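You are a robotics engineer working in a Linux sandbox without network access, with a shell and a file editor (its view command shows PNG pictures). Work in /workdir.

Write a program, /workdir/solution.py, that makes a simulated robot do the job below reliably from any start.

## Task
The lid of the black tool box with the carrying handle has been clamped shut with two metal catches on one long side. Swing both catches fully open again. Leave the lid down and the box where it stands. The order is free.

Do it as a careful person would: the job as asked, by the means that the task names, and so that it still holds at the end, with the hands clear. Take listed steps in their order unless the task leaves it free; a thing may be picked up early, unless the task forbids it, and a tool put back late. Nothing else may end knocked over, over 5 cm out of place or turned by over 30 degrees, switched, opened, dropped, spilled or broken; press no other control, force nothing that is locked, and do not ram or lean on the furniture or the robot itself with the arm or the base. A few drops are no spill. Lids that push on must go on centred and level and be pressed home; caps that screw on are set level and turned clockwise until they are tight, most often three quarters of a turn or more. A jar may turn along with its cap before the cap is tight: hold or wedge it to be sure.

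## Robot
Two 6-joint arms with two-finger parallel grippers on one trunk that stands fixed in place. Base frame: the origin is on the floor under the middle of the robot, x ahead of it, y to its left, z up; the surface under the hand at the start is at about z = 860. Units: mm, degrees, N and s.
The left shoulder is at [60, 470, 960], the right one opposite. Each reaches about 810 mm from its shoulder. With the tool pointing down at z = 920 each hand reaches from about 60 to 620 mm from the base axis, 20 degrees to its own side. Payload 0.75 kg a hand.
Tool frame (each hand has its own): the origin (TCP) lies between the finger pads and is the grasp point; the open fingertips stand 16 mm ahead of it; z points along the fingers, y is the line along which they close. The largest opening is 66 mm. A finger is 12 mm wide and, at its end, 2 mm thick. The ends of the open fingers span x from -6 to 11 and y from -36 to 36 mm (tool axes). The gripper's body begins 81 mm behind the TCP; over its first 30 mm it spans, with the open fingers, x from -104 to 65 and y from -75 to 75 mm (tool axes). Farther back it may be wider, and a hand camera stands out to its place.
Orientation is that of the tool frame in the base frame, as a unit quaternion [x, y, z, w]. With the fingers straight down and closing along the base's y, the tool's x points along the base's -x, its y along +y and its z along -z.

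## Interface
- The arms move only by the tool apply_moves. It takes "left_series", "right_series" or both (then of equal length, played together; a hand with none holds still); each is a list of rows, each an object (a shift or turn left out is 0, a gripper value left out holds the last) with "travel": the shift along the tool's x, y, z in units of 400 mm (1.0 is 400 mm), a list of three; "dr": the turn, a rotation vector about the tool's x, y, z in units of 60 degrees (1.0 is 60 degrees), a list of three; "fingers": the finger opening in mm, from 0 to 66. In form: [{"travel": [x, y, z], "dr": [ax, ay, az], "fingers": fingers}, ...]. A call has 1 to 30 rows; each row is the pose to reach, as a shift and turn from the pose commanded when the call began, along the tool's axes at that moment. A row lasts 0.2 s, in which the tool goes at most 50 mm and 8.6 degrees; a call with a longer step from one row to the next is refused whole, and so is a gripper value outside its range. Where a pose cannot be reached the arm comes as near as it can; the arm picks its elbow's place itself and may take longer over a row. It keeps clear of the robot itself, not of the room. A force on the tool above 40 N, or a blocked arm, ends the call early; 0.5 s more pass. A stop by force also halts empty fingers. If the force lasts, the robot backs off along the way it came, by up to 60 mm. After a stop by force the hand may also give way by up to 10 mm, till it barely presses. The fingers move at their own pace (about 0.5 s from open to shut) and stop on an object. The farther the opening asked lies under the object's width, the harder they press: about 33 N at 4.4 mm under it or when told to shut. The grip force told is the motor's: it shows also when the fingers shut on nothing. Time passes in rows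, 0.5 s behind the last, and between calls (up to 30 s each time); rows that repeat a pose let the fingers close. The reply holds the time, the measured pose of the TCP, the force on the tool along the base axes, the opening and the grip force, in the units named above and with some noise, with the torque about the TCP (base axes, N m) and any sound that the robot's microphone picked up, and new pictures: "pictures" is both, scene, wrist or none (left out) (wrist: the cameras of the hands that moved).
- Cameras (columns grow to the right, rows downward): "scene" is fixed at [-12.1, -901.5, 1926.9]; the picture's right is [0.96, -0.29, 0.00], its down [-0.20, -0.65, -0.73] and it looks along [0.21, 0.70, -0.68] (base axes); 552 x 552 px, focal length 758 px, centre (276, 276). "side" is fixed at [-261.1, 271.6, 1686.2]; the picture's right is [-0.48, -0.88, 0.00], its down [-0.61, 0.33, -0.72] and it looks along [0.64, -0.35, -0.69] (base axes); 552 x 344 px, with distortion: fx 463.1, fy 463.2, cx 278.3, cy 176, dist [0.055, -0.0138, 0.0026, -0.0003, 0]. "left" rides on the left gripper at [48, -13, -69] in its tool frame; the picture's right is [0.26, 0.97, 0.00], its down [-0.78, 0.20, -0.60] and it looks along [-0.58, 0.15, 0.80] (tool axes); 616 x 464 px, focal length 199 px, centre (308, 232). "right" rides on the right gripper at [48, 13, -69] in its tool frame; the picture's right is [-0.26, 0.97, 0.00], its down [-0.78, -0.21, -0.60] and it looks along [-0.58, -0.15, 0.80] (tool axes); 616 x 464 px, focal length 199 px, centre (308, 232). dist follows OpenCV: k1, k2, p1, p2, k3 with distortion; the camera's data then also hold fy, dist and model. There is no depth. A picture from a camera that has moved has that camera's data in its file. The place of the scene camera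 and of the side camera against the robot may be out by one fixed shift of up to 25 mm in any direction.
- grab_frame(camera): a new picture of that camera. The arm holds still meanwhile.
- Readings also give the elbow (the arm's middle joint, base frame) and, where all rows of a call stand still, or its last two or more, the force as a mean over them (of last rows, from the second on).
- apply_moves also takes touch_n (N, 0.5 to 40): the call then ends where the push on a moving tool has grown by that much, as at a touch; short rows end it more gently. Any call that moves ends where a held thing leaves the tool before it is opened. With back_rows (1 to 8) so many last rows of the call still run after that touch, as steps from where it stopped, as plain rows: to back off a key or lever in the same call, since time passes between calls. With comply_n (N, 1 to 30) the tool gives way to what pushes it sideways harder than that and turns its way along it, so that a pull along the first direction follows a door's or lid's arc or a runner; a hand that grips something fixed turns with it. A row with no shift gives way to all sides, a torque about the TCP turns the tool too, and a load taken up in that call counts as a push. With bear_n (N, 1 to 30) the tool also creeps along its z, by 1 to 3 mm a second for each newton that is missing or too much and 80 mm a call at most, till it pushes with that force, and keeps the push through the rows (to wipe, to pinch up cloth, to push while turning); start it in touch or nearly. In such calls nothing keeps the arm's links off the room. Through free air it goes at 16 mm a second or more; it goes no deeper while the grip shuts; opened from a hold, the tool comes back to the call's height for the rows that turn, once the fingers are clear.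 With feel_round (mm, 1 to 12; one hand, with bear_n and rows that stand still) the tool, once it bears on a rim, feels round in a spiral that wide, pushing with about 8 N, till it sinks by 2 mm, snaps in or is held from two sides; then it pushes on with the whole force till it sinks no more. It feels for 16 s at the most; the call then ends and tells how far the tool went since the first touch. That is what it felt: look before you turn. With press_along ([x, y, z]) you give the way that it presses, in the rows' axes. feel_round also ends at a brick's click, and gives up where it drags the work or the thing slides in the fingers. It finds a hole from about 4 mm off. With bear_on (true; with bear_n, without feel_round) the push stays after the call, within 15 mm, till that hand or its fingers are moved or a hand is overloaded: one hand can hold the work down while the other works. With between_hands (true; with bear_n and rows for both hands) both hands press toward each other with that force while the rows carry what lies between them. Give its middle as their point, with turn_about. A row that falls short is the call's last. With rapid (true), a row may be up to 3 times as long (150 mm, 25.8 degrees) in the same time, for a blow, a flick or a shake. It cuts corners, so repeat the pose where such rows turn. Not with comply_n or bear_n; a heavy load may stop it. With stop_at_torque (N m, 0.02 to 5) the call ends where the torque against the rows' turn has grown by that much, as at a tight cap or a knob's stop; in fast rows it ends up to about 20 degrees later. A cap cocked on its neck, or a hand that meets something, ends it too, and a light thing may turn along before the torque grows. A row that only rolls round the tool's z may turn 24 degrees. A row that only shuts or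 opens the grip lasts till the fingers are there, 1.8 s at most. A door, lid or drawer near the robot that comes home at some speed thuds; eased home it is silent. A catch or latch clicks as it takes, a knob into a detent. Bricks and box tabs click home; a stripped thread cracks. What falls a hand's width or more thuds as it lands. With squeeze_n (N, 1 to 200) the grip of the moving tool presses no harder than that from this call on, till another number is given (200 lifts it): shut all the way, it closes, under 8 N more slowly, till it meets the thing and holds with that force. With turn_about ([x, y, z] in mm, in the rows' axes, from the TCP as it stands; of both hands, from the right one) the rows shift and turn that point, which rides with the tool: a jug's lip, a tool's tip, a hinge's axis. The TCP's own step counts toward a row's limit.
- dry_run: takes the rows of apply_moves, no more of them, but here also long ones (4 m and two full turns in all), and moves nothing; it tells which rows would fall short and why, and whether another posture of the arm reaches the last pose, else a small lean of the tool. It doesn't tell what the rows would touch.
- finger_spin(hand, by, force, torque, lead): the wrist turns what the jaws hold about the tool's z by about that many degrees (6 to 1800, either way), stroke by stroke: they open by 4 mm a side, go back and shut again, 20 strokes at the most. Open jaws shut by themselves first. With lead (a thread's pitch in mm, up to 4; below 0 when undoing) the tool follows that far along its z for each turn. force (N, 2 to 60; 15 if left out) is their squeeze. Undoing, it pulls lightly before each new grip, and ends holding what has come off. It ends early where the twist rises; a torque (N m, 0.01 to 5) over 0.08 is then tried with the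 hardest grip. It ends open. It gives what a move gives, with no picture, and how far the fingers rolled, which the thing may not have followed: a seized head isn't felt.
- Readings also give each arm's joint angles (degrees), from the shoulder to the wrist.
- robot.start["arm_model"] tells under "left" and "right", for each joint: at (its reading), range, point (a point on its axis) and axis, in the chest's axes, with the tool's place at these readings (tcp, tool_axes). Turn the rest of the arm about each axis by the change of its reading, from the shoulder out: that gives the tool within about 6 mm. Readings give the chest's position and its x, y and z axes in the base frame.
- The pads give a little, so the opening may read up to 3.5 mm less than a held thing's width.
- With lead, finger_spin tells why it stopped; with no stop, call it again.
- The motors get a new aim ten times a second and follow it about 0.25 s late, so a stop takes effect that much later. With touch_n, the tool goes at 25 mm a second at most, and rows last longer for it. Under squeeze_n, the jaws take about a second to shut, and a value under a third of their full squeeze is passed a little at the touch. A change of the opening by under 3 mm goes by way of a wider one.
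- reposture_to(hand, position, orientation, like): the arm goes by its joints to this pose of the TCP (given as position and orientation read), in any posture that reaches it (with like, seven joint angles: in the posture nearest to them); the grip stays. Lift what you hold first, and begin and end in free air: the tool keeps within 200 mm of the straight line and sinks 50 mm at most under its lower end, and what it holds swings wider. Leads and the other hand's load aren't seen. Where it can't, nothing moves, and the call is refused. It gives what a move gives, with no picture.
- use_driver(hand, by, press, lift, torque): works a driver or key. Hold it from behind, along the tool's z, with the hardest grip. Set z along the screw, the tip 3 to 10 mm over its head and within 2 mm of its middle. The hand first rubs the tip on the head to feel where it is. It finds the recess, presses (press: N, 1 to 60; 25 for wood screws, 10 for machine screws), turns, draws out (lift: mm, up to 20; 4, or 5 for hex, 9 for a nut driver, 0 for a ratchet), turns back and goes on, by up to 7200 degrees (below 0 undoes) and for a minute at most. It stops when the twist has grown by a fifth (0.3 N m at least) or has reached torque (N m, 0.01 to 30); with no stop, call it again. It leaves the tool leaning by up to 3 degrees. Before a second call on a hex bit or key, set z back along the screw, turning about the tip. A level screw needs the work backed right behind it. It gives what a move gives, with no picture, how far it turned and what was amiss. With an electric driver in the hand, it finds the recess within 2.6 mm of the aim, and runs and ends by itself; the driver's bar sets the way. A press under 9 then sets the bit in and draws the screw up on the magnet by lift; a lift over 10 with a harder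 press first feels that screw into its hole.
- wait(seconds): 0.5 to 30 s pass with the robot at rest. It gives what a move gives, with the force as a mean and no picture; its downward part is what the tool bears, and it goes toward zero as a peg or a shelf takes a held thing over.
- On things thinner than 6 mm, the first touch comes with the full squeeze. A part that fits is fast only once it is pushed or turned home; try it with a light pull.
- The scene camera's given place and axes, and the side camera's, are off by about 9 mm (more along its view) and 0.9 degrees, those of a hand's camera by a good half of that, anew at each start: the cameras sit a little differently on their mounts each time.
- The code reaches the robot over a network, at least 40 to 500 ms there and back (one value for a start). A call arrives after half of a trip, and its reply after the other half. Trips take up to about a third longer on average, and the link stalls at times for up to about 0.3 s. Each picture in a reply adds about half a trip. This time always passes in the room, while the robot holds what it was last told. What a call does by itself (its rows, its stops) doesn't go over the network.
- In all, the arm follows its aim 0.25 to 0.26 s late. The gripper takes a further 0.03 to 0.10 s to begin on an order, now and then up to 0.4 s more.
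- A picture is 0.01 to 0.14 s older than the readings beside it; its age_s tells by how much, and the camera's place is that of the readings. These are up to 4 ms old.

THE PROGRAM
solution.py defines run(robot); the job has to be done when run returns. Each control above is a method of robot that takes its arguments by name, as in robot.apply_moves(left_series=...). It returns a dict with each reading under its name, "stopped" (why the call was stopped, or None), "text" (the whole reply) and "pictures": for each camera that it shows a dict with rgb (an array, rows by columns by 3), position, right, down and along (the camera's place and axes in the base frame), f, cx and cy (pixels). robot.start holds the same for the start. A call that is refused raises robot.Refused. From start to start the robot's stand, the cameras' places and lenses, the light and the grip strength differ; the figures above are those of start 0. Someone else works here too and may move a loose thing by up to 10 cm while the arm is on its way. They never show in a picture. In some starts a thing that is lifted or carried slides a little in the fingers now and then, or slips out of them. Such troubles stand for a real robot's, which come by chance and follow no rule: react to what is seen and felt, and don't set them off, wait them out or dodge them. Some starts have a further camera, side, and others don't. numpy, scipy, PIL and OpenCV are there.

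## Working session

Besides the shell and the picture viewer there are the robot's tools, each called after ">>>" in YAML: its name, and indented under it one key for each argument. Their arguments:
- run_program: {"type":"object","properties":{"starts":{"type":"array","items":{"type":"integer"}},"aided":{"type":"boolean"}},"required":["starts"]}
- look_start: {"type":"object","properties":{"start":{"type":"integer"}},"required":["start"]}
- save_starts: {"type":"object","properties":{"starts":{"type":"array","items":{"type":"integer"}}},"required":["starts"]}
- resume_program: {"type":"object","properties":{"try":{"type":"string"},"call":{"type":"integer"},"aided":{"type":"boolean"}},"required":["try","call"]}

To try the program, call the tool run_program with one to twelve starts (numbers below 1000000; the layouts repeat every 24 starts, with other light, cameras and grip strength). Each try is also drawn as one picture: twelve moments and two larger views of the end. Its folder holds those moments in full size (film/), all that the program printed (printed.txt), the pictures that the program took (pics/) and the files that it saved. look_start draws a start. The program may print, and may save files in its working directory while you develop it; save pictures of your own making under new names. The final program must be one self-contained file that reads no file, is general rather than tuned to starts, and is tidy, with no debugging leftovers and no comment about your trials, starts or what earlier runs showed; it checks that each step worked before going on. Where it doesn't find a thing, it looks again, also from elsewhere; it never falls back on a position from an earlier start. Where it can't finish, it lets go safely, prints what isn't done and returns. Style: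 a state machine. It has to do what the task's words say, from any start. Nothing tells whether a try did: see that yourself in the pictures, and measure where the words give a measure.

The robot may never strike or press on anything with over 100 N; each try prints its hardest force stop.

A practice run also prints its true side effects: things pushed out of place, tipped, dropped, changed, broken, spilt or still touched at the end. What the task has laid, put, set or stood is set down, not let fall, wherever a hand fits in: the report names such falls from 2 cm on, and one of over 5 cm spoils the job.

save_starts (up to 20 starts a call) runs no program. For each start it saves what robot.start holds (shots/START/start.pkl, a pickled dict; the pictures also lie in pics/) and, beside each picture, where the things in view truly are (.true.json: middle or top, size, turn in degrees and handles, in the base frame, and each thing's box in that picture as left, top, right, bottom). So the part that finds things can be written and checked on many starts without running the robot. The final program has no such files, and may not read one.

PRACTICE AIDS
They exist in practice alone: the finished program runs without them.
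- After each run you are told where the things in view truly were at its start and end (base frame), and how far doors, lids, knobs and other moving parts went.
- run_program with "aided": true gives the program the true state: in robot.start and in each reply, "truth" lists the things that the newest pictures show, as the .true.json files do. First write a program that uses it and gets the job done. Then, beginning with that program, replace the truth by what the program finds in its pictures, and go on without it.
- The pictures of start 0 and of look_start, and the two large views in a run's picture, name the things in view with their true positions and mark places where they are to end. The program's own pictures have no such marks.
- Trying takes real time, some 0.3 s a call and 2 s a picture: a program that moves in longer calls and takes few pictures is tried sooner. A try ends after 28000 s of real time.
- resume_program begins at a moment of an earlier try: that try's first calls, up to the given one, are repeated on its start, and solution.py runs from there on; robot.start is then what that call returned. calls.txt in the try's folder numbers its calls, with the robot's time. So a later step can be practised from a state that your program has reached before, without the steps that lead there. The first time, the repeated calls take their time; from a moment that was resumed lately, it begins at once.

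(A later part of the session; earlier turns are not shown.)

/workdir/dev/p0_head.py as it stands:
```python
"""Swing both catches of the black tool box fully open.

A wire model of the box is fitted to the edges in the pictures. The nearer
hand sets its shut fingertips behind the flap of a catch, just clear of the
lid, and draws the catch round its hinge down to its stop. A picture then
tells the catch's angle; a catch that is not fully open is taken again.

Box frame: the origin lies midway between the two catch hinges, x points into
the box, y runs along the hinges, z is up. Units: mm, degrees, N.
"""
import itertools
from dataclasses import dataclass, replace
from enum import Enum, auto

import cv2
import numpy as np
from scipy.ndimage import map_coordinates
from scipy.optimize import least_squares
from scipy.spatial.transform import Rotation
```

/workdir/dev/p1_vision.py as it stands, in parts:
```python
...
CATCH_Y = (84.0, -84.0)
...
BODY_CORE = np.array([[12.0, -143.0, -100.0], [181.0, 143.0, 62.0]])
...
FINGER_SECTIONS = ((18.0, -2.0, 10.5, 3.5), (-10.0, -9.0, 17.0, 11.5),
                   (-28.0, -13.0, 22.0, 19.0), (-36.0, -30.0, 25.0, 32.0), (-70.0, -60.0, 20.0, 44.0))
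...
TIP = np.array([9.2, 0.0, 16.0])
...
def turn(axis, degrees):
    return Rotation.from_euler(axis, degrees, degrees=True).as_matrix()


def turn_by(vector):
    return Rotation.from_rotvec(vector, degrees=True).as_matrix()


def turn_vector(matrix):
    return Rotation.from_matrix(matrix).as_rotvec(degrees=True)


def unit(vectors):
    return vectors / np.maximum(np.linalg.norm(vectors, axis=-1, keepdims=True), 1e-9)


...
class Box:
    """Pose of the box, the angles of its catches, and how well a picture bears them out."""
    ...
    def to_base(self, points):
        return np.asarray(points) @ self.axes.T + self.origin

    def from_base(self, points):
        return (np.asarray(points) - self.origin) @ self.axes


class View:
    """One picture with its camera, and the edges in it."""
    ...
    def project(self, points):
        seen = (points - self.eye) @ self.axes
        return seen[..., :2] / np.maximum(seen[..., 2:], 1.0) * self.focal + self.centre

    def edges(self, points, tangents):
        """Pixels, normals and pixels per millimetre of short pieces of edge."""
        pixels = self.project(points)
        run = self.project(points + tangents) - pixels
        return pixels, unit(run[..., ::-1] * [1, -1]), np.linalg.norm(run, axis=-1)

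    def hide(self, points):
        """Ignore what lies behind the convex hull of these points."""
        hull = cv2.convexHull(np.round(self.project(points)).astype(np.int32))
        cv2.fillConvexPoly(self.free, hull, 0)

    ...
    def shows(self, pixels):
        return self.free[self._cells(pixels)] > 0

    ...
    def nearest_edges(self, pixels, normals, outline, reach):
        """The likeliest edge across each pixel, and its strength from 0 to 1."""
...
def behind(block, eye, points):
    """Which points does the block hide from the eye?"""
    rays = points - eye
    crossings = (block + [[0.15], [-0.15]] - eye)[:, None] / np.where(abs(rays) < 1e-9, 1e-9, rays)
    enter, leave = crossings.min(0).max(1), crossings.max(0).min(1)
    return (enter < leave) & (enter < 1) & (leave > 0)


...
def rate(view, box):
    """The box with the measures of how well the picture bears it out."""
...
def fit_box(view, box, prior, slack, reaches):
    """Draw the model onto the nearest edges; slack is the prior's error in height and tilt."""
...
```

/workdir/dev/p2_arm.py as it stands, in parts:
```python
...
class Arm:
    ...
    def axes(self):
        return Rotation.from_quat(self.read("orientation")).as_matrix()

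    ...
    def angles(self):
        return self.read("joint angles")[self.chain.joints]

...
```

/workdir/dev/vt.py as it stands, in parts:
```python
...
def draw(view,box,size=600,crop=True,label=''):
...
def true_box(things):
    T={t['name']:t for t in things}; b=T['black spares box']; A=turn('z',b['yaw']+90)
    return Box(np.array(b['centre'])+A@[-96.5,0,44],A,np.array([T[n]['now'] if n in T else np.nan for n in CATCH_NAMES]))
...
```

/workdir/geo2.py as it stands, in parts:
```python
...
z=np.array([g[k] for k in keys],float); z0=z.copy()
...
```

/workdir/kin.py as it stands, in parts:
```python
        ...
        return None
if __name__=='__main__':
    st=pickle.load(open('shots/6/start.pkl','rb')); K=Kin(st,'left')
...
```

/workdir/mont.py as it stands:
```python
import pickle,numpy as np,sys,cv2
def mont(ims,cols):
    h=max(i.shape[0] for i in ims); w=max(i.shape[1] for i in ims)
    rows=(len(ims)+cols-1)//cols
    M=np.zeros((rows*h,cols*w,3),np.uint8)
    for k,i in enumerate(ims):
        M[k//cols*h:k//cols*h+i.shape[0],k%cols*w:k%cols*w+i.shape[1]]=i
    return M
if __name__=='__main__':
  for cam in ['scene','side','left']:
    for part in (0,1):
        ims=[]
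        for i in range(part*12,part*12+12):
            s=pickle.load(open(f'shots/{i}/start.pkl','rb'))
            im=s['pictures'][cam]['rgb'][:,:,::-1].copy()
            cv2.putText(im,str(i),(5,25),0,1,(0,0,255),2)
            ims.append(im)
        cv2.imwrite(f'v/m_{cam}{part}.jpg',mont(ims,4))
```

```bash
cd /workdir/dev && cat >> vt.py <<'E'
def hand_view(e):
    r=e['r']; h=e['side']; R=Rotation.from_quat(r[h+'_orientation']).as_matrix(); t=np.array(r[h+'_position']); eye,ax=e['mount']
    v=View(r['pictures'][h],t+R@eye,R@ax)
    for pair in zip(FINGER_SECTIONS, FINGER_SECTIONS[1:]): v.hide(np.array([[x, y, z] for z, *xs, half in pair for x in xs for y in (-half, half)])@R.T+t)
    v.tip=t+R@TIP
    return v
def load(run): return pickle.load(open(f'/workdir/runs/{run}/log.pkl','rb'))
E
cat > t_fit.py <<'E'
from vt import *
rng=np.random.default_rng(0)
out=[]
for run in sys.argv[1:]:
    L=load(run)
    print(run,{c:{k:v for k,v in p.items() if k not in('rgb','position','right','down','along')} for c,p in L[0]['r']['pictures'].items()})
    for k,e in enumerate(L):
        if 'seen' not in e: continue
        v=hand_view(e); b0=Box(**e['seen']); tb=true_box(e['r']['truth']); b0.angles=np.where(np.isnan(tb.angles),b0.angles,np.maximum(tb.angles,0)); best=rate(v,b0)
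        for it in range(12):
            c=best.to_base([10,CATCH_Y[e['catch']],70]); R=turn_by(rng.normal(0,2,3)*(it>0))
            b=Box(c+R@(best.origin-c)+rng.normal(0,1,3)*[1,1,3]*(it>0)*np.linalg.norm(c-v.eye)/100,R@best.axes,b0.angles)
            b=fit_box(v,b,b0,(30,6),(12,10,8,6,6,4,4,3,2,2))
            if b.evidence>best.evidence: best=b
        print(k,e['tag'],e['side'],'ev %.0f -> %.0f  %.2f %.2f %.2f'%(b0.evidence,best.evidence,best.body_match,*best.catch_match),b0.from_base(v.tip),best.from_base(v.tip),turn_vector(best.axes@tb.axes.T),best.angles-b0.angles,'off',v.tip-tb.to_base(best.from_base(v.tip)))
        out.append((run,k,best.origin,best.axes,b0.angles))
pickle.dump(out,open('fits.pkl','wb'))
E
time python3 t_fit.py 007_start6 007_start1 007_start2
```

```text
007_start6 {'scene': {'f': 640.3, 'cx': 276.0, 'cy': 276.0, 'age_s': 0.04}, 'right': {'f': 199.4, 'cx': 308.0, 'cy': 232.0, 'age_s': 0.041}, 'left': {'f': 199.4, 'cx': 308.0, 'cy': 232.0, 'age_s': 0.033}, 'side': {'f': 463.1, 'cx': 278.3, 'cy': 176.0, 'fy': 463.2, 'dist': array([ 0.1, -0. ,  0. , -0. ,  0. ]), 'model': 'radial', 'age_s': 0.024}}
4 inspect left ev 179 -> 508  0.73 0.68 0.67 [-66.5 182.7 175.4] [-47.  173.4 167.3] [-2.5 -2.3  3. ] [0. 0.] off [-4.5 -4.2  0.8]
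007_start1 {'scene': {'f': 758.3, 'cx': 276.0, 'cy': 276.0, 'age_s': 0.062}, 'right': {'f': 199.4, 'cx': 308.0, 'cy': 232.0, 'age_s': 0.021}, 'left': {'f': 199.4, 'cx': 308.0, 'cy': 232.0, 'age_s': 0.03}, 'side': {'f': 463.1, 'cx': 278.3, 'cy': 176.0, 'fy': 463.2, 'dist': array([ 0.1, -0. ,  0. , -0. ,  0. ]), 'model': 'radial', 'age_s': 0.078}}
4 inspect left ev 509 -> 512  0.81 0.67 0.67 [-64.5 134.8 172. ] [-64.8 134.8 172.1] [ 0.1  1.2 -1.9] [0. 0.] off [-2.4  7.3 -4.7]
5 align left ev 415 -> 446  0.59 0.65 0.66 [ 26.4  73.1 120. ] [ 26.9  72.3 118.2] [ 0.3  0.8 -1.6] [0. 0.] off [-1.6  6.7  1.3]
6 align left ev 319 -> 319  0.62 0.76 0.00 [35.9 82.1 83.2] [35.9 82.1 83.2] [ 1.3  1.5 -1.4] [0. 0.] off [-0.3  6.6 -0.6]
7 align left ev 220 -> 292  0.70 0.54 0.21 [36.4 84.4 74.2] [34.2 84.1 75.9] [ 4.8  1.2 -0.7] [0. 0.] off [ 1.5  6.7 -2.7]
8 align left ev 213 -> 353  0.67 0.73 0.00 [36.9 85.4 74.2] [35.2 85.3 74.7] [ 5.1  1.8 -2. ] [0. 0.] off [ 0.7  6.4 -1.1]
9 align left ev 246 -> 402  0.76 0.75 0.18 [35.4 84.4 75. ] [33.6 84.4 75.3] [ 5.3  1.3 -2. ] [0. 0.] off [ 0.3  6.3 -1.6]
12 inspect left ev 514 -> 551  0.70 0.94 0.76 [-69.8 149.  186.9] [-67.4 149.7 186.7] [-2.3  0.9 -2.3] [0.5 0. ] off [ -3.2  14.  -15.3]
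13 align left ev 672 -> 671  0.70 0.94 0.74 [-64.7  87.  118.2] [-65.3  88.3 116.7] [ 0.8  1.3 -1.8] [2.7 0. ] off [ 0.8 10.  -6.2]
14 align left ev 513 -> 538  0.80 0.91 0.63 [-63.6  83.5  34.9] [-63.5  83.5  35.2] [ 0.   0.8 -1.2] [-0.8  0. ] off [ 2.2 11.  -8.6]
15 align left ev 436 -> 436  0.82 0.87 0.56 [-61.4  83.2  13.3] [-61.3  83.3  13.1] [ 0.6 -0.2 -1.4] [-1.8  0. ] off [ 2.8 10.5 -9.4]
18 inspect left ev 587 -> 587  0.69 0.93 0.78 [-65.6 154.7 175.4] [-65.5 154.7 175.3] [-1.4  0.9 -1.9] [0.2 0. ] off [ -4.7  11.1 -12.7]
20 inspect right ev 330 -> 342  0.75 0.50 0.68 [ -81.8 -135.2  155.9] [ -81.8 -135.3  155.9] [0.6 0.3 4.2] [5. 0.] off [-4.6 -6.9  0.6]
21 align right ev 224 -> 396  0.71 0.64 0.72 [ 14.3 -66.  121.8] [ 18.6 -65.2 121. ] [ 2.8 -1.8  2.9] [5. 0.] off [-3.1 -6.1  3.4]
22 align right ev 159 -> 321  0.51 0.07 0.79 [ 39.9 -81.4  82.5] [ 38.9 -82.7  84.4] [ 3.3 -1.3  5.3] [5. 0.] off [-0.9 -3.5  0.8]
23 align right ev 263 -> 291  0.57 0.22 0.61 [ 36.3 -86.3  73.3] [ 36.5 -86.2  72.1] [ 2.5 -1.8  2.9] [5. 0.] off [-1.9 -4.3  4.7]
24 align right ev 252 -> 300  0.54 0.32 0.65 [ 35.9 -85.7  73.3] [ 35.9 -85.5  73. ] [ 2.7 -1.7  2.9] [5. 0.] off [-1.7 -4.1  4. ]
25 align right ev 283 -> 301  0.74 0.09 0.49 [ 36.2 -85.2  72.3] [ 36.8 -85.6  70.9] [ 2.1 -1.3  4.3] [5. 0.] off [-2.4 -3.7  6.1]
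28 inspect right ev 325 -> 364  0.65 0.52 0.90 [ -61.3 -149.4  191. ] [ -67.1 -152.8  182.7] [1.9 0.3 4.6] [5. 2.] off [ -2.9 -11.1  -3.8]
007_start2 {'scene': {'f': 563.2, 'cx': 276.0, 'cy': 276.0, 'age_s': 0.028}, 'right': {'f': 199.4, 'cx': 308.0, 'cy': 232.0, 'age_s': 0.027}, 'left': {'f': 199.4, 'cx': 308.0, 'cy': 232.0, 'age_s': 0.039}, 'side': {'f': 463.1, 'cx': 278.3, 'cy': 176.0, 'fy': 463.2, 'dist': array([ 0.1, -0. ,  0. , -0. ,  0. ]), 'model': 'radial', 'age_s': 0.018}}
4 inspect left ev 486 -> 498  0.77 0.62 0.71 [-56.8 137.8 172. ] [-57.9 137.7 172.3] [-0.7  2.2  0.4] [0. 0.] off [-3.2  6.4 -4. ]
5 align left ev 438 -> 449  0.64 0.62 0.68 [ 34.7  79.  117.3] [ 33.5  78.9 117.5] [0.1 1.  0.9] [0. 0.] off [-3.4  5.5  0.9]
6 align left ev 259 -> 402  0.56 0.77 0.63 [36.8 81.7 82.5] [33.2 81.9 85. ] [2.8 1.6 1.8] [0. 0.] off [ 0.   5.2 -1.2]
7 align left ev 236 -> 288  0.48 0.67 0.63 [35.5 83.  73.6] [33.8 82.8 74.4] [2.2 1.3 1. ] [0. 0.] off [-1.   5.3 -0.1]
8 align left ev 181 -> 365  0.56 0.75 0.73 [35.9 83.9 73.7] [34.  83.4 74.2] [0.9 0.9 2.1] [0. 0.] off [-0.6  5.6  0.4]
9 align left ev 211 -> 354  0.55 0.79 0.61 [36.2 84.  73.7] [33.6 83.3 74.5] [1.  0.8 2.3] [0. 0.] off [-0.2  5.7  0.1]
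12 inspect left ev 456 -> 587  0.73 0.92 0.79 [-62.9 147.3 181. ] [-70.9 146.5 180.3] [-1.2  1.9  0.2] [-0.2  0. ] off [-4.3  9.9 -7.4]
13 inspect left ev 552 -> 554  0.87 0.84 0.79 [-81.3 -14.5 168.2] [-81.3 -14.4 168.1] [0.4 1.8 0.3] [1.8 0. ] off [-0.   9.1 -1.3]
14 align left ev 262 -> 434  0.80 0.00 0.81 [ 38.1 -78.1 124.3] [ 41.5 -77.4 122.1] [ 1.5  1.2 -1.8] [0. 0.] off [-1.7  4.2  0.4]
15 align left ev 459 -> 459  0.82 0.00 0.85 [ 40.3 -83.9  77. ] [ 40.3 -83.9  77. ] [-2.6  1.3 -1.8] [0. 0.] off [ 0.3  4.  -1.7]
16 align left ev 426 -> 426  0.83 0.00 0.75 [ 38.9 -82.1  74.8] [ 38.9 -82.1  74.8] [-1.8  0.6 -1.3] [0. 0.] off [-0.7  4.1 -0.7]
17 align left ev 417 -> 430  0.82 0.00 0.76 [ 38.6 -81.9  75. ] [ 38.6 -81.9  74.9] [-2.   0.7 -1.4] [0. 0.] off [-0.5  3.8 -0.9]
18 align left ev 427 -> 476  0.80 0.00 0.85 [ 37.8 -81.6  75.1] [ 37.1 -81.4  75.7] [-2.5  0.8 -1.6] [0. 0.] off [ 0.2  3.7 -1.8]
21 inspect left ev 593 -> 602  0.90 0.83 0.85 [-64.7 -19.7 171.5] [-64.5 -19.9 171.7] [0.5 2.4 0.7] [3.7 4.3] off [1.  8.2 1. ]
real	0m27.972s
user	0m27.801s
sys	0m0.332s
```

```bash
cd /workdir/dev && cat > t_z.py <<'E'
from vt import *
F=pickle.load(open('fits.pkl','rb')); ims=[]
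for run,k,o,a,ang in F:
    if (run[4:],k) in [('start1',9),('start1',13),('start1',14),('start1',22),('start1',28),('start2',18)]:
        v=hand_view(load(run)[k]); ims.append(draw(v,Box(o,a,ang),980,label=f'{run} {k}'))
cv2.imwrite('../v/z.jpg',mont(ims,2))
E
python3 t_z.py; cat ../geo2.py | head -80
```

```text
from geo import *
import itertools
keys=list(G0)
def init(v,g):
    h,w=v.p['rgb'].shape[:2]
    def f(x):
        out=[]
        for n,y in (('left catch',84),('right catch',-84)):
            if n not in v.th: continue
            E=segs(g,False).reshape(-1,3); E=E[E[:,1]*y>0]; E=np.r_[E,[[-2,y-15,-2],[-2,y+15,-2],[2,y-15,-2],[2,y+15,-2]]]
            u=v.proj(E,x)+.5; B=v.th[n]['box']; ok=np.array([B[0]>0,B[1]>0,B[2]<w,B[3]<h])
            out+=list((np.r_[u.min(0)-.5,u.max(0)+.5]-B)*ok)
        if 'black spares box' in v.th:
            u=v.proj(hullpts(g)[:48],x)+.5; B=v.th['black spares box']['box']; ok=np.array([B[0]>0,B[1]>0,B[2]<w,B[3]<h])
            out+=list((np.r_[u.min(0)-.5,u.max(0)+.5]-B)*ok*0.3)
        return np.r_[out,x[:3]/30,x[3:]/(1 if v.name[1]=='scene' else 4)]
    v.x=least_squares(f,np.zeros(6),method='lm').x
def samples(v,g):
    H=hullpts(g); U=v.proj(H); idx=cv2.convexHull(U.astype(np.float32),returnPoints=False)[:,0]
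    nE=len(segs(g,v.front)); A=np.r_[idx,len(H)+2*np.arange(nE)]; B=np.r_[np.roll(idx,-1),len(H)+2*np.arange(nE)+1]
    U=v.proj(pts(v,g)); out=[]
    for a,b in zip(A,B):
        d=U[b]-U[a]; l=np.linalg.norm(d)
        if l<0.7: continue
        n=max(1,int(l/(5 if a<len(H) else 2)))
        for t in ((np.arange(n)+.5)/n if a<len(H) else np.linspace(.2,.8,n)): out.append((a,b,t,d[1]/l,-d[0]/l))
    return np.array(out)
def pts(v,g): return np.r_[hullpts(g),segs(g,v.front).reshape(-1,3)]
def measure(v,g,rad):
    S=samples(v,g); U=v.proj(pts(v,g)); a=S[:,0].astype(int); b=S[:,1].astype(int); t=S[:,2:3]; n=S[:,3:]
    u=U[a]*(1-t)+U[b]*t; o=np.arange(-rad-.5,rad+.51,.25); q=u[:,None]+o[None,:,None]*n[:,None]
    pr=np.stack([map_coordinates(v.L[...,c],[q[...,1],q[...,0]],order=3,cval=np.nan) for c in range(3)],-1)
    gr=np.linalg.norm(pr[:,4:]-pr[:,:-4],axis=2); ok=~np.isnan(gr).any(1); gr=np.nan_to_num(gr)
    k=gr.argmax(1); ok&=(k>0)&(k<gr.shape[1]-1)&(gr.max(1)>0.8)
    v.m=(a[ok],b[ok],t[ok],n[ok],(u+o[2:-2][k][:,None]*n)[ok])
def r1(v,P,x):
    a,b,t,n,m=v.m; U=v.proj(P,x); e=((U[a]*(1-t)+U[b]*t-m)*n).sum(1)
    return np.r_[e,x[:3]/60,x[3:]/(2 if v.name[1]=='scene' else 8)]
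Vs=[View(*load(i,'scene'),(i,'scene')) for i in range(24)]
L=pickle.load(open('runs/003_start1/log.pkl','rb'))
for k in (0,2,4,5,6,11,13):
    r=L[k]['r']; import glob
    th={t['name']:t for t in r['truth']}
    if k==0: print(th['left catch'])
for i,c in [(1,'right'),(4,'right'),(9,'right'),(6,'left'),(5,'left'),(4,'left'),(7,'left'),(10,'left')]: Vs.append(View(*load(i,c),(i,c)))
g=dict(G0)
for v in Vs: init(v,g)
z=np.array([g[k] for k in keys],float); z0=z.copy()
for it,rad in enumerate([4,4,3,3,2,2,1.5,1.5,1.5,1.5]):
    g=dict(zip(keys,z)); N=len(z)+6*len(Vs); H=np.zeros((N,N)); bb=np.zeros(N); tot=[]
    for j,v in enumerate(Vs):
        measure(v,g,rad); P=pts(v,g); e=r1(v,P,v.x); J=[]
        for k in keys: J.append((r1(v,pts(v,{**g,k:g[k]+.01}),v.x)-e)/.01)
        for k in range(6): J.append((r1(v,P,v.x+np.eye(6)[k]*.01)-e)/.01)
        J=np.array(J).T; w=1/(1+(e/(rad/4))**2); w[-6:]=1; I=np.r_[np.arange(len(z)),len(z)+6*j+np.arange(6)]
        H[np.ix_(I,I)]+=J.T@(J*w[:,None]); bb[I]+=J.T@(e*w); tot.append(np.median(abs(e)))
    H[:len(z),:len(z)]+=np.eye(len(z))*.02; bb[:len(z)]+=.02*(z-z0)
    for k,val in (('tabz',65),('x0',-1.5)): i=keys.index(k); H[i,i]+=1; bb[i]+=1*(z[i]-val)
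    d=-np.linalg.solve(H,bb); z+=d[:len(z)]
    for j,v in enumerate(Vs): v.x=v.x+d[len(z)+6*j:][:6]
print(np.round(tot,2).tolist()); g=dict(zip(keys,z)); print({k:round(float(x),1) for k,x in g.items()})
for v in Vs[24:]: print(v.name,v.x)
cv2.imwrite('v/z.jpg',mont([Vs[k].draw(g,600) for k in (18,20,13,22,24,27)],3))
pickle.dump((g,[(v.name,v.x) for v in Vs]),open('dev/geo.pkl','wb'))
```

View /workdir/v/z.jpg

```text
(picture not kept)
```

```bash
cd /workdir/dev && cat > ba3.py <<'E'
from vt import *
G0=dict(cy=84,lx=1.2,lw=12.5,fw=14.5,fx0=-1.2,fx1=29.3,fz0=73.8,fz1=76.3,tw=12,tx=-11.9,tz0=62.5,tz1=65,
 z0=-105,d0=82.4,l0=141.8,r0=14,z1=18.5,d1=88.4,l1=150,r1=13,z2=58,d2=85.5,l2=148,r2=15,z3=66,d3=83,l3=146,r3=15,z4=72,d4=74,l4=138,r4=12,mid=96.5,
 px=4.2,pw=22,pz0=-10.3,pz1=17)
if os.path.exists('g3.json'): G0.update(json.load(open('g3.json')))
keys=list(G0)
def verts(g,angles):
    B=[]
    for i in range(5):
        z,depth,length,radius=[g[c+str(i)] for c in 'zdlr']
        for q,(sx,sy) in enumerate(((1,1),(-1,1),(-1,-1),(1,-1))):
            a=np.radians(np.linspace(0,90,6)+90*q); B.append(np.c_[g['mid']+sx*(depth-radius)+radius*np.cos(a),sy*(length-radius)+radius*np.sin(a),np.full(6,z)])
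    B=np.concatenate(B)
    lev=np.array([[-g['lx'],-g['lw'],0],[g['lx'],g['lw'],g['fz0']]]); fl=np.array([[g['fx0'],-g['fw'],g['fz0']],[g['fx1'],g['fw'],g['fz1']]]); tb=np.array([[g['tx'],-g['tw'],g['tz0']],[-g['lx'],g['tw'],g['tz1']]])
    pl=np.array([[g['px'],-g['pw'],g['pz0']],[9,g['pw'],g['pz1']]])
    V=[B]; blocks=[]
    for c in range(2):
        for blk,an in ((lev,angles[c]),(fl,angles[c]),(tb,angles[c]),(pl,0)):
            R=turn('y',-an); h=np.array([0,g['cy']*(1-2*c),0]); V.append(np.array(list(itertools.product(*blk.T)))@R.T+h); blocks.append((blk,R,h))
    return np.concatenate(V),blocks
ED=[(i,i|b,ax) for ax,b in enumerate((4,2,1)) for i in range(8) if not i&b]
def samples(v,g):
    V,blocks=verts(g,v.box.angles); eye=v.box.from_base(v.eye); rays=V[:120]-eye
    idx=cv2.convexHull(np.float32(rays[:,:2]/np.maximum(-rays[:,2:],1)),clockwise=True,returnPoints=False)[:,0]
    E=[(a,b,1) for a,b in zip(idx,np.roll(idx,-1))]
    for j,(blk,R,h) in enumerate(blocks):
        e=(eye-h)@R
        for a,b,ax in ED:
            bits=[(a>>2)&1,(a>>1)&1,a&1]; f=[(e[k]>blk[1,k]) if bits[k] else (e[k]<blk[0,k]) for k in range(3) if k!=ax]
            if sum(f)!=1: continue
            if j%4==0 and ax!=2: continue
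            if j%4==2 and ax!=0 and bits[0]: continue
            if j%4==3 and (ax!=2 and bits[2]): continue
            E.append((120+8*j+a,120+8*j+b,0))
    S=[]
    for a,b,o in E:
        l=np.linalg.norm(V[a]-V[b]); n=max(1,int(round(l/(5 if o else 2.5))))
        S+=[(a,b,o,t,l/n) for t in (np.arange(n)+.5)/n]
    S=np.array(S); a,b=S[:,:2].T.astype(int); o=S[:,2]>0; t=S[:,3:4]; P=V[a]*(1-t)+V[b]*t
    ok=o|~behind(BODY_CORE+[[0,0,0],[0,0,3]],eye,P)
    for blk,R,h in blocks: ok&=~behind(blk,(eye-h)@R,(P-h)@R)
    ok&=~(o&(P[:,0]<25)&(P[:,2]<30)&((abs(abs(P[:,1])-84)<28)|((abs(P[:,1])<42)&(P[:,2]>0))))
    px,n,sc=v.edges(v.box.to_base(P),unit(V[b]-V[a])@v.box.axes.T); ok&=v.shows(px)
    return a[ok],b[ok],t[ok],o[ok],px[ok],n[ok],np.minimum(sc*S[:,4]/3,1)[ok]
def res(v,V,x=np.zeros(6)):
    a,b,t,n,m,w=v.m; P=(V[a]*(1-t)+V[b]*t)@(turn_by(x[3:])@v.box.axes).T+v.box.origin+x[:3]
    return ((v.project(P)-m)*n).sum(1)
if __name__=='__main__':
  Vs=[]; logs={}
  for run,k,o,a,ang in pickle.load(open('fits.pkl','rb')):
    if run not in logs: logs[run]=load(run)
    e=logs[run][k]; v=hand_view(e); v.box=Box(o,a,ang); v.name=(run,k); v.tb=true_box(e['r']['truth']); Vs.append(v)
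  z=np.array([G0[k] for k in keys],float); z0=z.copy(); nz=len(z)
  for it,rad in enumerate([8,8,6,6,6,5,5,4,4,4,3,3,3,2,2,2,2]):
    g=dict(zip(keys,z)); N=nz+6*len(Vs); H=np.zeros((N,N)); bb=np.zeros(N); tot=[]
    for j,v in enumerate(Vs):
        a,b,t,o,px,n,l=samples(v,g); m,s=v.nearest_edges(px,n,o,rad); v.m=(a,b,t,n,m,s*l)
        V=verts(g,v.box.angles)[0]; e=res(v,V)
        J=[(res(v,verts({**g,k:g[k]+.01},v.box.angles)[0])-e)/.01 for k in keys]+[(res(v,V,np.eye(6)[k]*.01)-e)/.01 for k in range(6)]
        J=np.array(J).T; w=v.m[-1]/(1+(e/(rad/3))**2); I=np.r_[np.arange(nz),nz+6*j+np.arange(6)]
        H[np.ix_(I,I)]+=J.T@(J*w[:,None]); bb[I]+=J.T@(e*w); tot.append(np.median(abs(e[s>.2])))
        H[I[-6:],I[-6:]]+=.1
    H[:nz,:nz]+=np.eye(nz)*1; bb[:nz]+=.1*(z-z0)
    for k,val in (('cy',84),('z0',-105),('mid',96.5),('z4',72.5)): i=keys.index(k); w=1e4 if k=='cy' else 10; H[i,i]+=w; bb[i]+=w*(z[i]-val)
    d=-np.linalg.solve(H,bb); z+=d[:nz]
    for j,v in enumerate(Vs): x=d[nz+6*j:][:6]; v.box=Box(v.box.origin+x[:3],turn_by(x[3:])@v.box.axes,v.box.angles)
  g=dict(zip(keys,z.tolist())); print({k:round(x,2) for k,x in g.items()}); json.dump(g,open('g3.json','w'))
  for v,t in zip(Vs,tot): print(v.name,'%.2f'%t,v.box.from_base(v.tip),turn_vector(v.box.axes@v.tb.axes.T),'off',v.tip-v.tb.to_base(v.box.from_base(v.tip)))
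  pickle.dump([(*v.name,v.box.origin,v.box.axes,v.box.angles) for v in Vs],open('fits.pkl','wb'))
E
time python3 ba3.py | head -1;  python3 ba3.py
```

```text
{'cy': 84.0, 'lx': 0.61, 'lw': 13.74, 'fw': 13.85, 'fx0': -1.04, 'fx1': 28.94, 'fz0': 76.31, 'fz1': 76.82, 'tw': 11.08, 'tx': -11.39, 'tz0': 63.95, 'tz1': 64.66, 'z0': -105.25, 'd0': 80.48, 'l0': 142.37, 'r0': 9.17, 'z1': 17.96, 'd1': 88.77, 'l1': 149.17, 'r1': 16.03, 'z2': 61.53, 'd2': 86.09, 'l2': 146.64, 'r2': 14.1, 'z3': 69.97, 'd3': 83.33, 'l3': 142.74, 'r3': 14.21, 'z4': 72.87, 'd4': 69.51, 'l4': 138.91, 'r4': 16.19, 'mid': 96.53, 'px': 5.29, 'pw': 22.25, 'pz0': -12.42, 'pz1': 17.0}
{'cy': 84.0, 'lx': 0.69, 'lw': 13.72, 'fw': 13.77, 'fx0': -0.96, 'fx1': 28.87, 'fz0': 76.2, 'fz1': 76.8, 'tw': 11.04, 'tx': -11.32, 'tz0': 63.81, 'tz1': 64.56, 'z0': -105.39, 'd0': 80.28, 'l0': 142.05, 'r0': 8.29, 'z1': 18.46, 'd1': 88.89, 'l1': 149.1, 'r1': 16.32, 'z2': 61.79, 'd2': 86.34, 'l2': 146.42, 'r2': 14.34, 'z3': 70.17, 'd3': 83.1, 'l3': 142.55, 'r3': 13.81, 'z4': 72.92, 'd4': 66.56, 'l4': 138.86, 'r4': 19.03, 'mid': 96.51, 'px': 5.15, 'pw': 22.16, 'pz0': -12.3, 'pz1': 17.0}
('007_start6', 4) 0.40 [-51.  174.6 166.2] [-1.9 -1.3  2.8] off [-0.5 -5.4  1.8]
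('007_start1', 4) 0.29 [-66.5 136.1 169.8] [ 1.1  2.  -2. ] off [-0.8  5.9 -2.4]
('007_start1', 5) 0.41 [ 25.7  72.8 118.4] [ 0.6  1.6 -1.4] off [-0.4  6.2  1.1]
('007_start1', 6) 0.38 [36.  82.1 81.7] [ 0.3  2.1 -2.1] off [-0.4  6.6  1. ]
('007_start1', 7) 0.62 [35.6 83.8 73.5] [ 1.   1.5 -1. ] off [ 0.   7.  -0.3]
('007_start1', 8) 0.36 [36.1 85.1 73.2] [ 1.3  2.2 -1.8] off [-0.3  6.6  0.4]
('007_start1', 9) 0.35 [34.6 84.2 73.5] [ 1.1  2.1 -1.9] off [-0.6  6.6  0.2]
('007_start1', 12) 0.34 [-69.  157.7 174.5] [ 0.7  1.9 -2.3] off [-1.6  6.  -3.1]
('007_start1', 13) 0.40 [-65.8  90.1 113.6] [ 1.7  2.  -1.6] off [ 1.3  8.2 -3.1]
('007_start1', 14) 0.39 [-62.6  84.3  31.7] [ 1.1  1.1 -1. ] off [ 1.3 10.2 -5.1]
('007_start1', 15) 0.34 [-60.2  83.5   8.5] [ 1.1  1.  -1. ] off [ 1.7 10.3 -4.8]
('007_start1', 18) 0.33 [-68.2 160.1 166.1] [ 0.8  2.  -1.9] off [-2.   5.7 -3.5]
('007_start1', 20) 0.25 [ -83.9 -136.7  155.4] [-0.4  0.7  4.5] off [-2.5 -5.5  1. ]
('007_start1', 21) 0.34 [ 17.9 -66.2 120. ] [ 1.1 -0.8  3.9] off [-2.4 -5.   4.5]
('007_start1', 22) 0.41 [ 39.7 -81.2  80.9] [ 1.3 -0.2  4.3] off [-1.6 -5.   4.3]
('007_start1', 23) 0.50 [ 36.  -85.4  73. ] [ 1.5 -0.8  2.9] off [-1.4 -5.1  3.8]
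('007_start1', 24) 0.52 [ 35.5 -84.7  72.9] [ 1.5 -0.9  3. ] off [-1.4 -4.8  4. ]
('007_start1', 25) 0.46 [ 35.9 -84.6  72.5] [ 1.3 -0.4  4.2] off [-1.6 -4.7  4.4]
('007_start1', 28) 0.37 [ -67.3 -158.2  178.3] [-0.1  0.6  4.5] off [-2.6 -5.7  0.6]
('007_start2', 4) 0.37 [-60.5 138.8 169.6] [0.3 3.1 0.1] off [-0.6  5.3 -1.3]
('007_start2', 5) 0.47 [ 31.7  79.2 117. ] [0.6 2.3 1.1] off [-1.6  5.2  1.4]
('007_start2', 6) 0.81 [34.1 81.2 83.1] [0.6 2.  2.1] off [-0.8  6.   0.7]
('007_start2', 7) 0.51 [33.8 82.7 73.5] [0.6 2.4 1.2] off [-1.1  5.4  0.8]
('007_start2', 8) 0.81 [33.9 83.3 74.2] [0.7 1.7 2.6] off [-0.5  5.7  0.4]
('007_start2', 9) 0.79 [33.9 83.3 74.2] [0.8 1.4 2.5] off [-0.5  5.6  0.4]
('007_start2', 12) 0.39 [-76.4 150.7 174.2] [ 0.4  3.2 -0.2] off [ 1.2  5.6 -1.2]
('007_start2', 13) 0.26 [-82.3 -13.8 168.2] [0.4 2.3 0.6] off [ 0.9  8.5 -1.4]
('007_start2', 14) 0.30 [ 40.1 -80.3 121.4] [-0.   2.8 -0.3] off [-0.3  7.2  1.1]
('007_start2', 15) 0.36 [ 40.6 -85.4  75.8] [-0.1  2.4 -1. ] off [-0.   5.4 -0.5]
('007_start2', 16) 0.51 [ 38.3 -82.8  74.6] [-0.1  1.7 -1.5] off [-0.2  4.8 -0.5]
('007_start2', 17) 0.55 [ 38.2 -82.7  74.5] [-0.   1.7 -1.5] off [-0.1  4.6 -0.4]
('007_start2', 18) 0.38 [ 37.4 -82.8  74.6] [ 0.   2.3 -1.1] off [-0.   5.1 -0.7]
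('007_start2', 21) 0.34 [-63.8 -19.3 174.9] [0.6 2.2 0.7] off [ 0.3  7.6 -2.1]
real	0m13.280s
user	0m25.447s
sys	0m0.088s
```

```bash
cd /workdir/dev && cat > t_z.py <<'E'
from ba3 import *
F=pickle.load(open('fits.pkl','rb')); ims=[]
for run,k,o,a,ang in F:
    if (run[4:],k) in [('start1',14),('start1',24),('start2',9),('start2',7)]:
        v=hand_view(load(run)[k]); v.box=Box(o,a,ang); a,b,t,o,px,n,l=samples(v,G0)
        lo=np.maximum(px.min(0)-20,0).astype(int); hi=np.minimum(px.max(0)+20,[616,464]).astype(int); S=980/max(hi-lo)
        im=cv2.resize(np.clip(255*(v.rgb/255)**.7,0,255).astype(np.uint8)[lo[1]:hi[1],lo[0]:hi[0],::-1],None,fx=S,fy=S,interpolation=cv2.INTER_CUBIC)
        for p in px: cv2.circle(im,tuple(np.round((p-lo+.5)*S-.5).astype(int)),1,(0,0,255),-1)
        ims.append(im)
cv2.imwrite('../v/z.jpg',mont(ims,2))
E
python3 t_z.py
```

```text
(no output)
```

View /workdir/v/z.jpg

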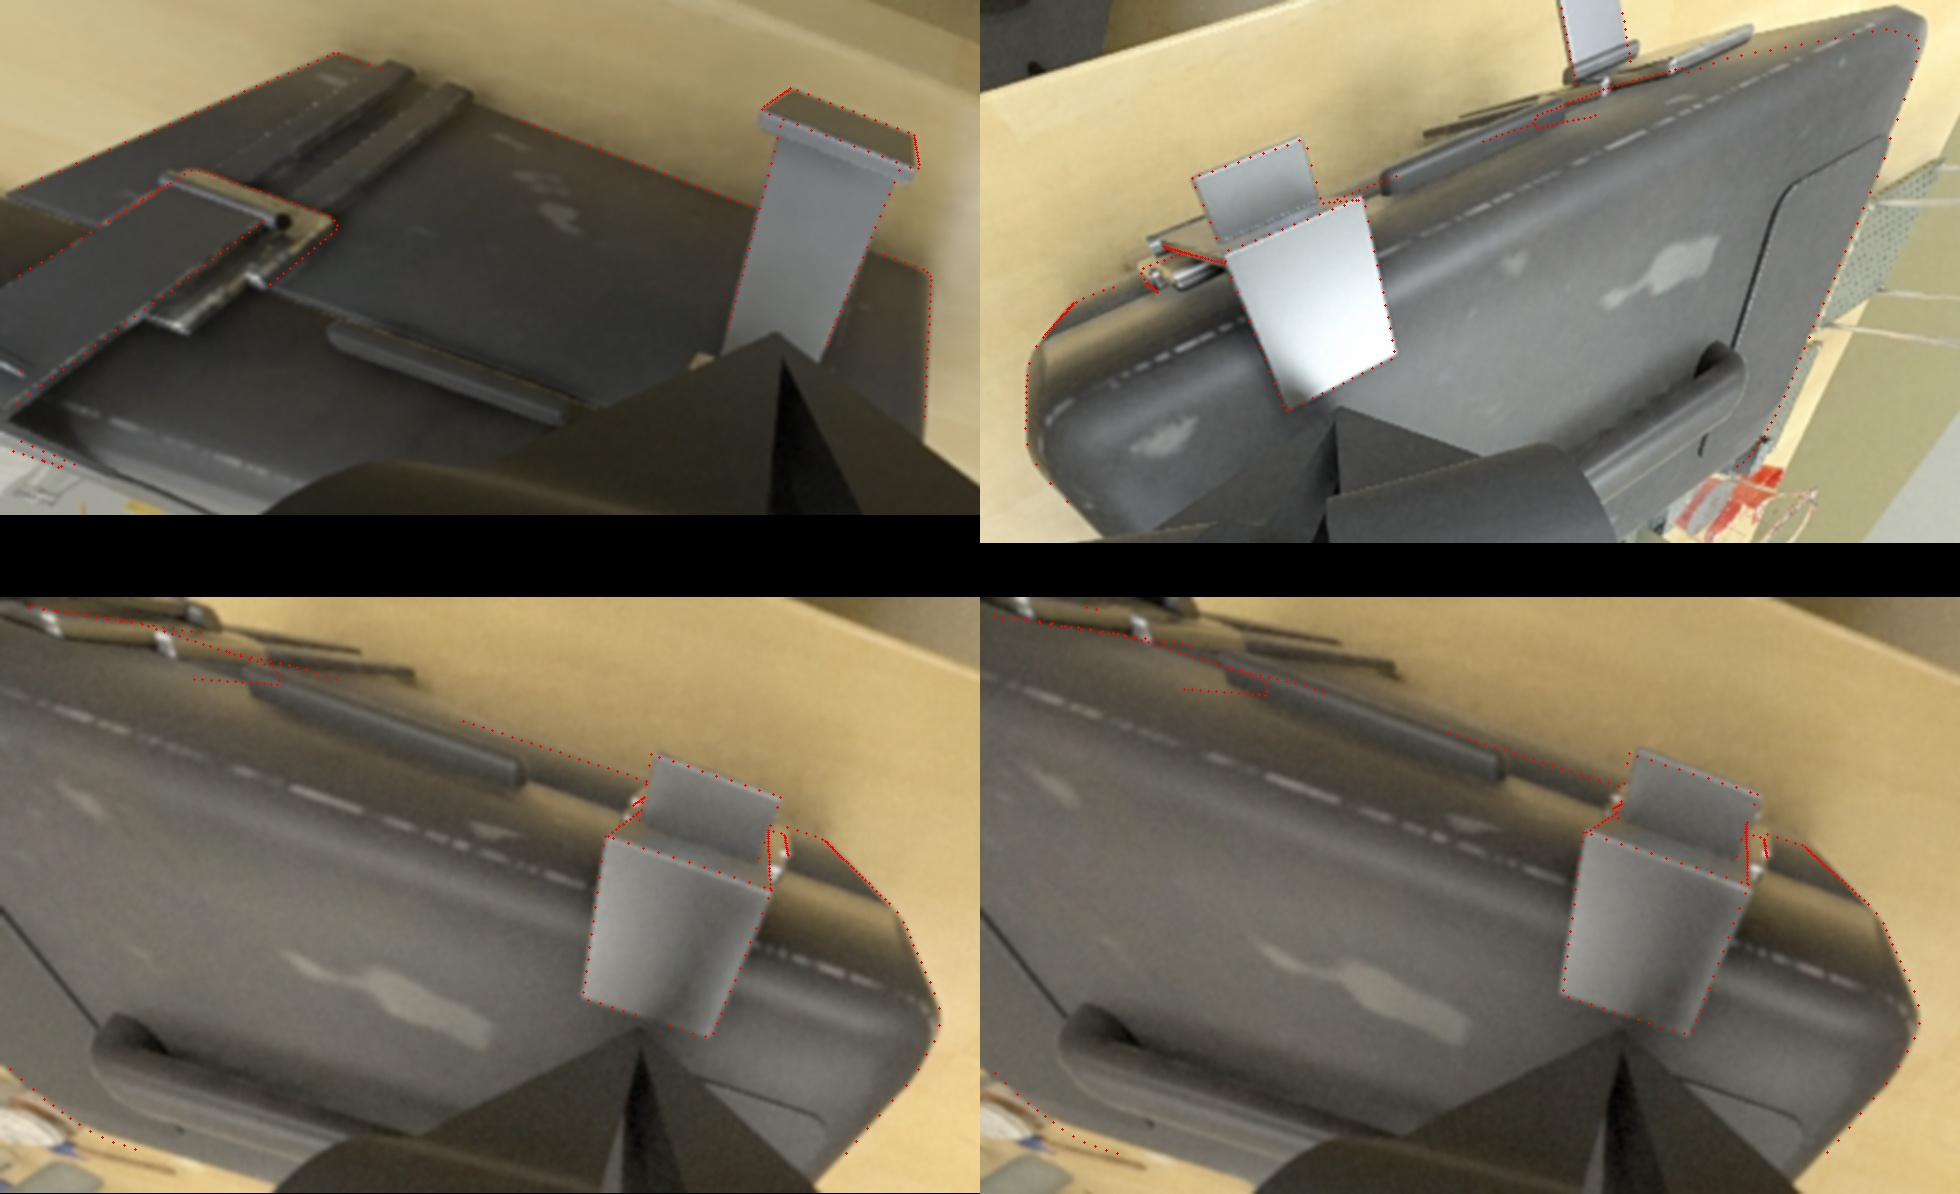

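```bash
cd /workdir/dev && cat > reinit.py <<'E'
from vt import *
F=pickle.load(open('fits.pkl','rb')); out=[]; ref=None
for run,k,o,a,ang in F:
    e=load(run)[k]; v=hand_view(e); b=Box(o,a,ang); tb=true_box(e['r']['truth'])
    if e['tag']=='inspect': ref=a@tb.axes.T
    else:
        c=np.array([14,CATCH_Y[e['catch']],77]); a=ref@tb.axes; o=b.to_base(c)-a@c
    out.append((run,k,o,a,ang))
pickle.dump(out,open('fits.pkl','wb'))
E
python3 reinit.py; python3 ba3.py >/dev/null; python3 reinit.py; python3 ba3.py; python3 t_z.py
```

```text
{'cy': 84.0, 'lx': 0.95, 'lw': 13.56, 'fw': 13.74, 'fx0': -0.86, 'fx1': 28.98, 'fz0': 76.26, 'fz1': 77.05, 'tw': 10.94, 'tx': -11.24, 'tz0': 63.79, 'tz1': 64.92, 'z0': -105.75, 'd0': 80.16, 'l0': 140.7, 'r0': 5.17, 'z1': 18.12, 'd1': 88.65, 'l1': 148.66, 'r1': 13.7, 'z2': 61.69, 'd2': 86.08, 'l2': 146.9, 'r2': 13.03, 'z3': 70.36, 'd3': 82.33, 'l3': 143.25, 'r3': 13.19, 'z4': 73.19, 'd4': 65.79, 'l4': 138.91, 'r4': 20.08, 'mid': 96.66, 'px': 3.11, 'pw': 21.87, 'pz0': -10.22, 'pz1': 17.0}
('007_start6', 4) 0.36 [-50.6 174.6 165.7] [-1.8 -1.4  2.8] off [-0.9 -5.4  2.3]
('007_start1', 4) 0.26 [-66.1 136.3 169.5] [ 1.2  1.9 -1.9] off [-1.2  5.8 -2. ]
('007_start1', 5) 0.28 [ 25.6  73.  118.8] [ 0.5  2.1 -2.2] off [-0.3  6.   0.8]
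('007_start1', 6) 0.34 [36.  82.4 82.1] [ 0.1  2.5 -2.6] off [-0.5  6.3  0.5]
('007_start1', 7) 0.29 [36.  84.3 73.4] [ 0.6  2.3 -2.2] off [-0.3  6.5 -0.2]
('007_start1', 8) 0.32 [36.3 85.2 73.3] [ 0.3  2.5 -2.1] off [-0.4  6.5  0.3]
('007_start1', 9) 0.33 [34.7 84.2 73.7] [ 0.3  2.1 -2.1] off [-0.7  6.5 -0. ]
('007_start1', 12) 0.30 [-69.2 158.6 172.9] [ 1.1  2.  -2.2] off [-1.3  5.1 -1.5]
('007_start1', 13) 0.36 [-65.6  90.4 113.7] [ 1.8  2.  -1.5] off [ 1.2  7.9 -3.2]
('007_start1', 14) 0.40 [-62.6  84.6  31.3] [ 1.4  1.1 -1. ] off [ 1.3 10.  -4.7]
('007_start1', 15) 0.40 [-60.3  83.7   8.3] [ 1.6  1.  -0.9] off [ 1.8 10.1 -4.6]
('007_start1', 18) 0.30 [-68.2 160.9 164.6] [ 1.1  2.1 -1.9] off [-2.   4.9 -2. ]
('007_start1', 20) 0.25 [ -84.1 -136.8  155.4] [-0.4  0.8  4.4] off [-2.3 -5.4  1. ]
('007_start1', 21) 0.30 [ 18.  -66.4 120.5] [ 1.1 -0.7  4.7] off [-2.5 -4.9  4. ]
('007_start1', 22) 0.31 [ 39.7 -81.4  81.6] [ 1.4 -0.2  4.4] off [-1.7 -4.8  3.7]
('007_start1', 23) 0.36 [ 36.2 -86.   73.1] [ 1.3 -0.5  4.3] off [-1.6 -4.6  3.7]
('007_start1', 24) 0.34 [ 35.7 -85.2  73.2] [ 1.3 -0.5  4.3] off [-1.6 -4.3  3.7]
('007_start1', 25) 0.30 [ 35.9 -85.   73.2] [ 1.3 -0.5  4.4] off [-1.6 -4.4  3.8]
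('007_start1', 28) 0.30 [ -67.9 -159.1  175.6] [-0.5  0.8  4.5] off [-2.  -4.8  3.3]
('007_start2', 4) 0.32 [-60.  138.9 169.2] [0.4 3.  0.2] off [-1.   5.2 -0.9]
('007_start2', 5) 0.37 [ 31.2  79.4 117.7] [0.4 3.  0.2] off [-1.1  5.   0.7]
('007_start2', 6) 0.29 [34.6 81.9 82.8] [0.5 2.7 0.2] off [-1.4  5.2  1. ]
('007_start2', 7) 0.28 [33.9 83.1 73.8] [0.4 2.7 0.2] off [-1.2  5.   0.5]
('007_start2', 8) 0.29 [34.5 84.  73.9] [0.4 2.8 0.3] off [-1.1  5.   0.8]
('007_start2', 9) 0.27 [34.5 84.  73.8] [0.4 2.7 0.3] off [-1.   4.9  0.8]
('007_start2', 12) 0.36 [-75.8 151.6 172.9] [ 0.7  3.2 -0. ] off [0.5 4.7 0.1]
('007_start2', 13) 0.23 [-83.4 -13.  168.6] [0.7 2.4 0.6] off [ 2.   7.8 -1.8]
('007_start2', 14) 0.29 [ 40.  -80.  122.3] [ 0.2  2.9 -0.3] off [-0.2  6.9  0.1]
('007_start2', 15) 0.50 [ 40.9 -85.7  75.7] [ 0.4  2.7 -0.5] off [-0.3  5.8 -0.4]
('007_start2', 16) 0.53 [ 38.5 -82.9  74.7] [ 0.6  1.8 -1.4] off [-0.3  4.9 -0.6]
('007_start2', 17) 0.34 [ 38.3 -83.1  74.8] [ 0.3  2.5 -1. ] off [-0.2  5.  -0.7]
('007_start2', 18) 0.35 [ 37.5 -82.8  74.8] [ 0.4  2.4 -0.9] off [-0.1  5.2 -1. ]
('007_start2', 21) 0.29 [-64.9 -19.5 175.1] [0.6 2.5 0.7] off [ 1.4  7.8 -2.3]
```

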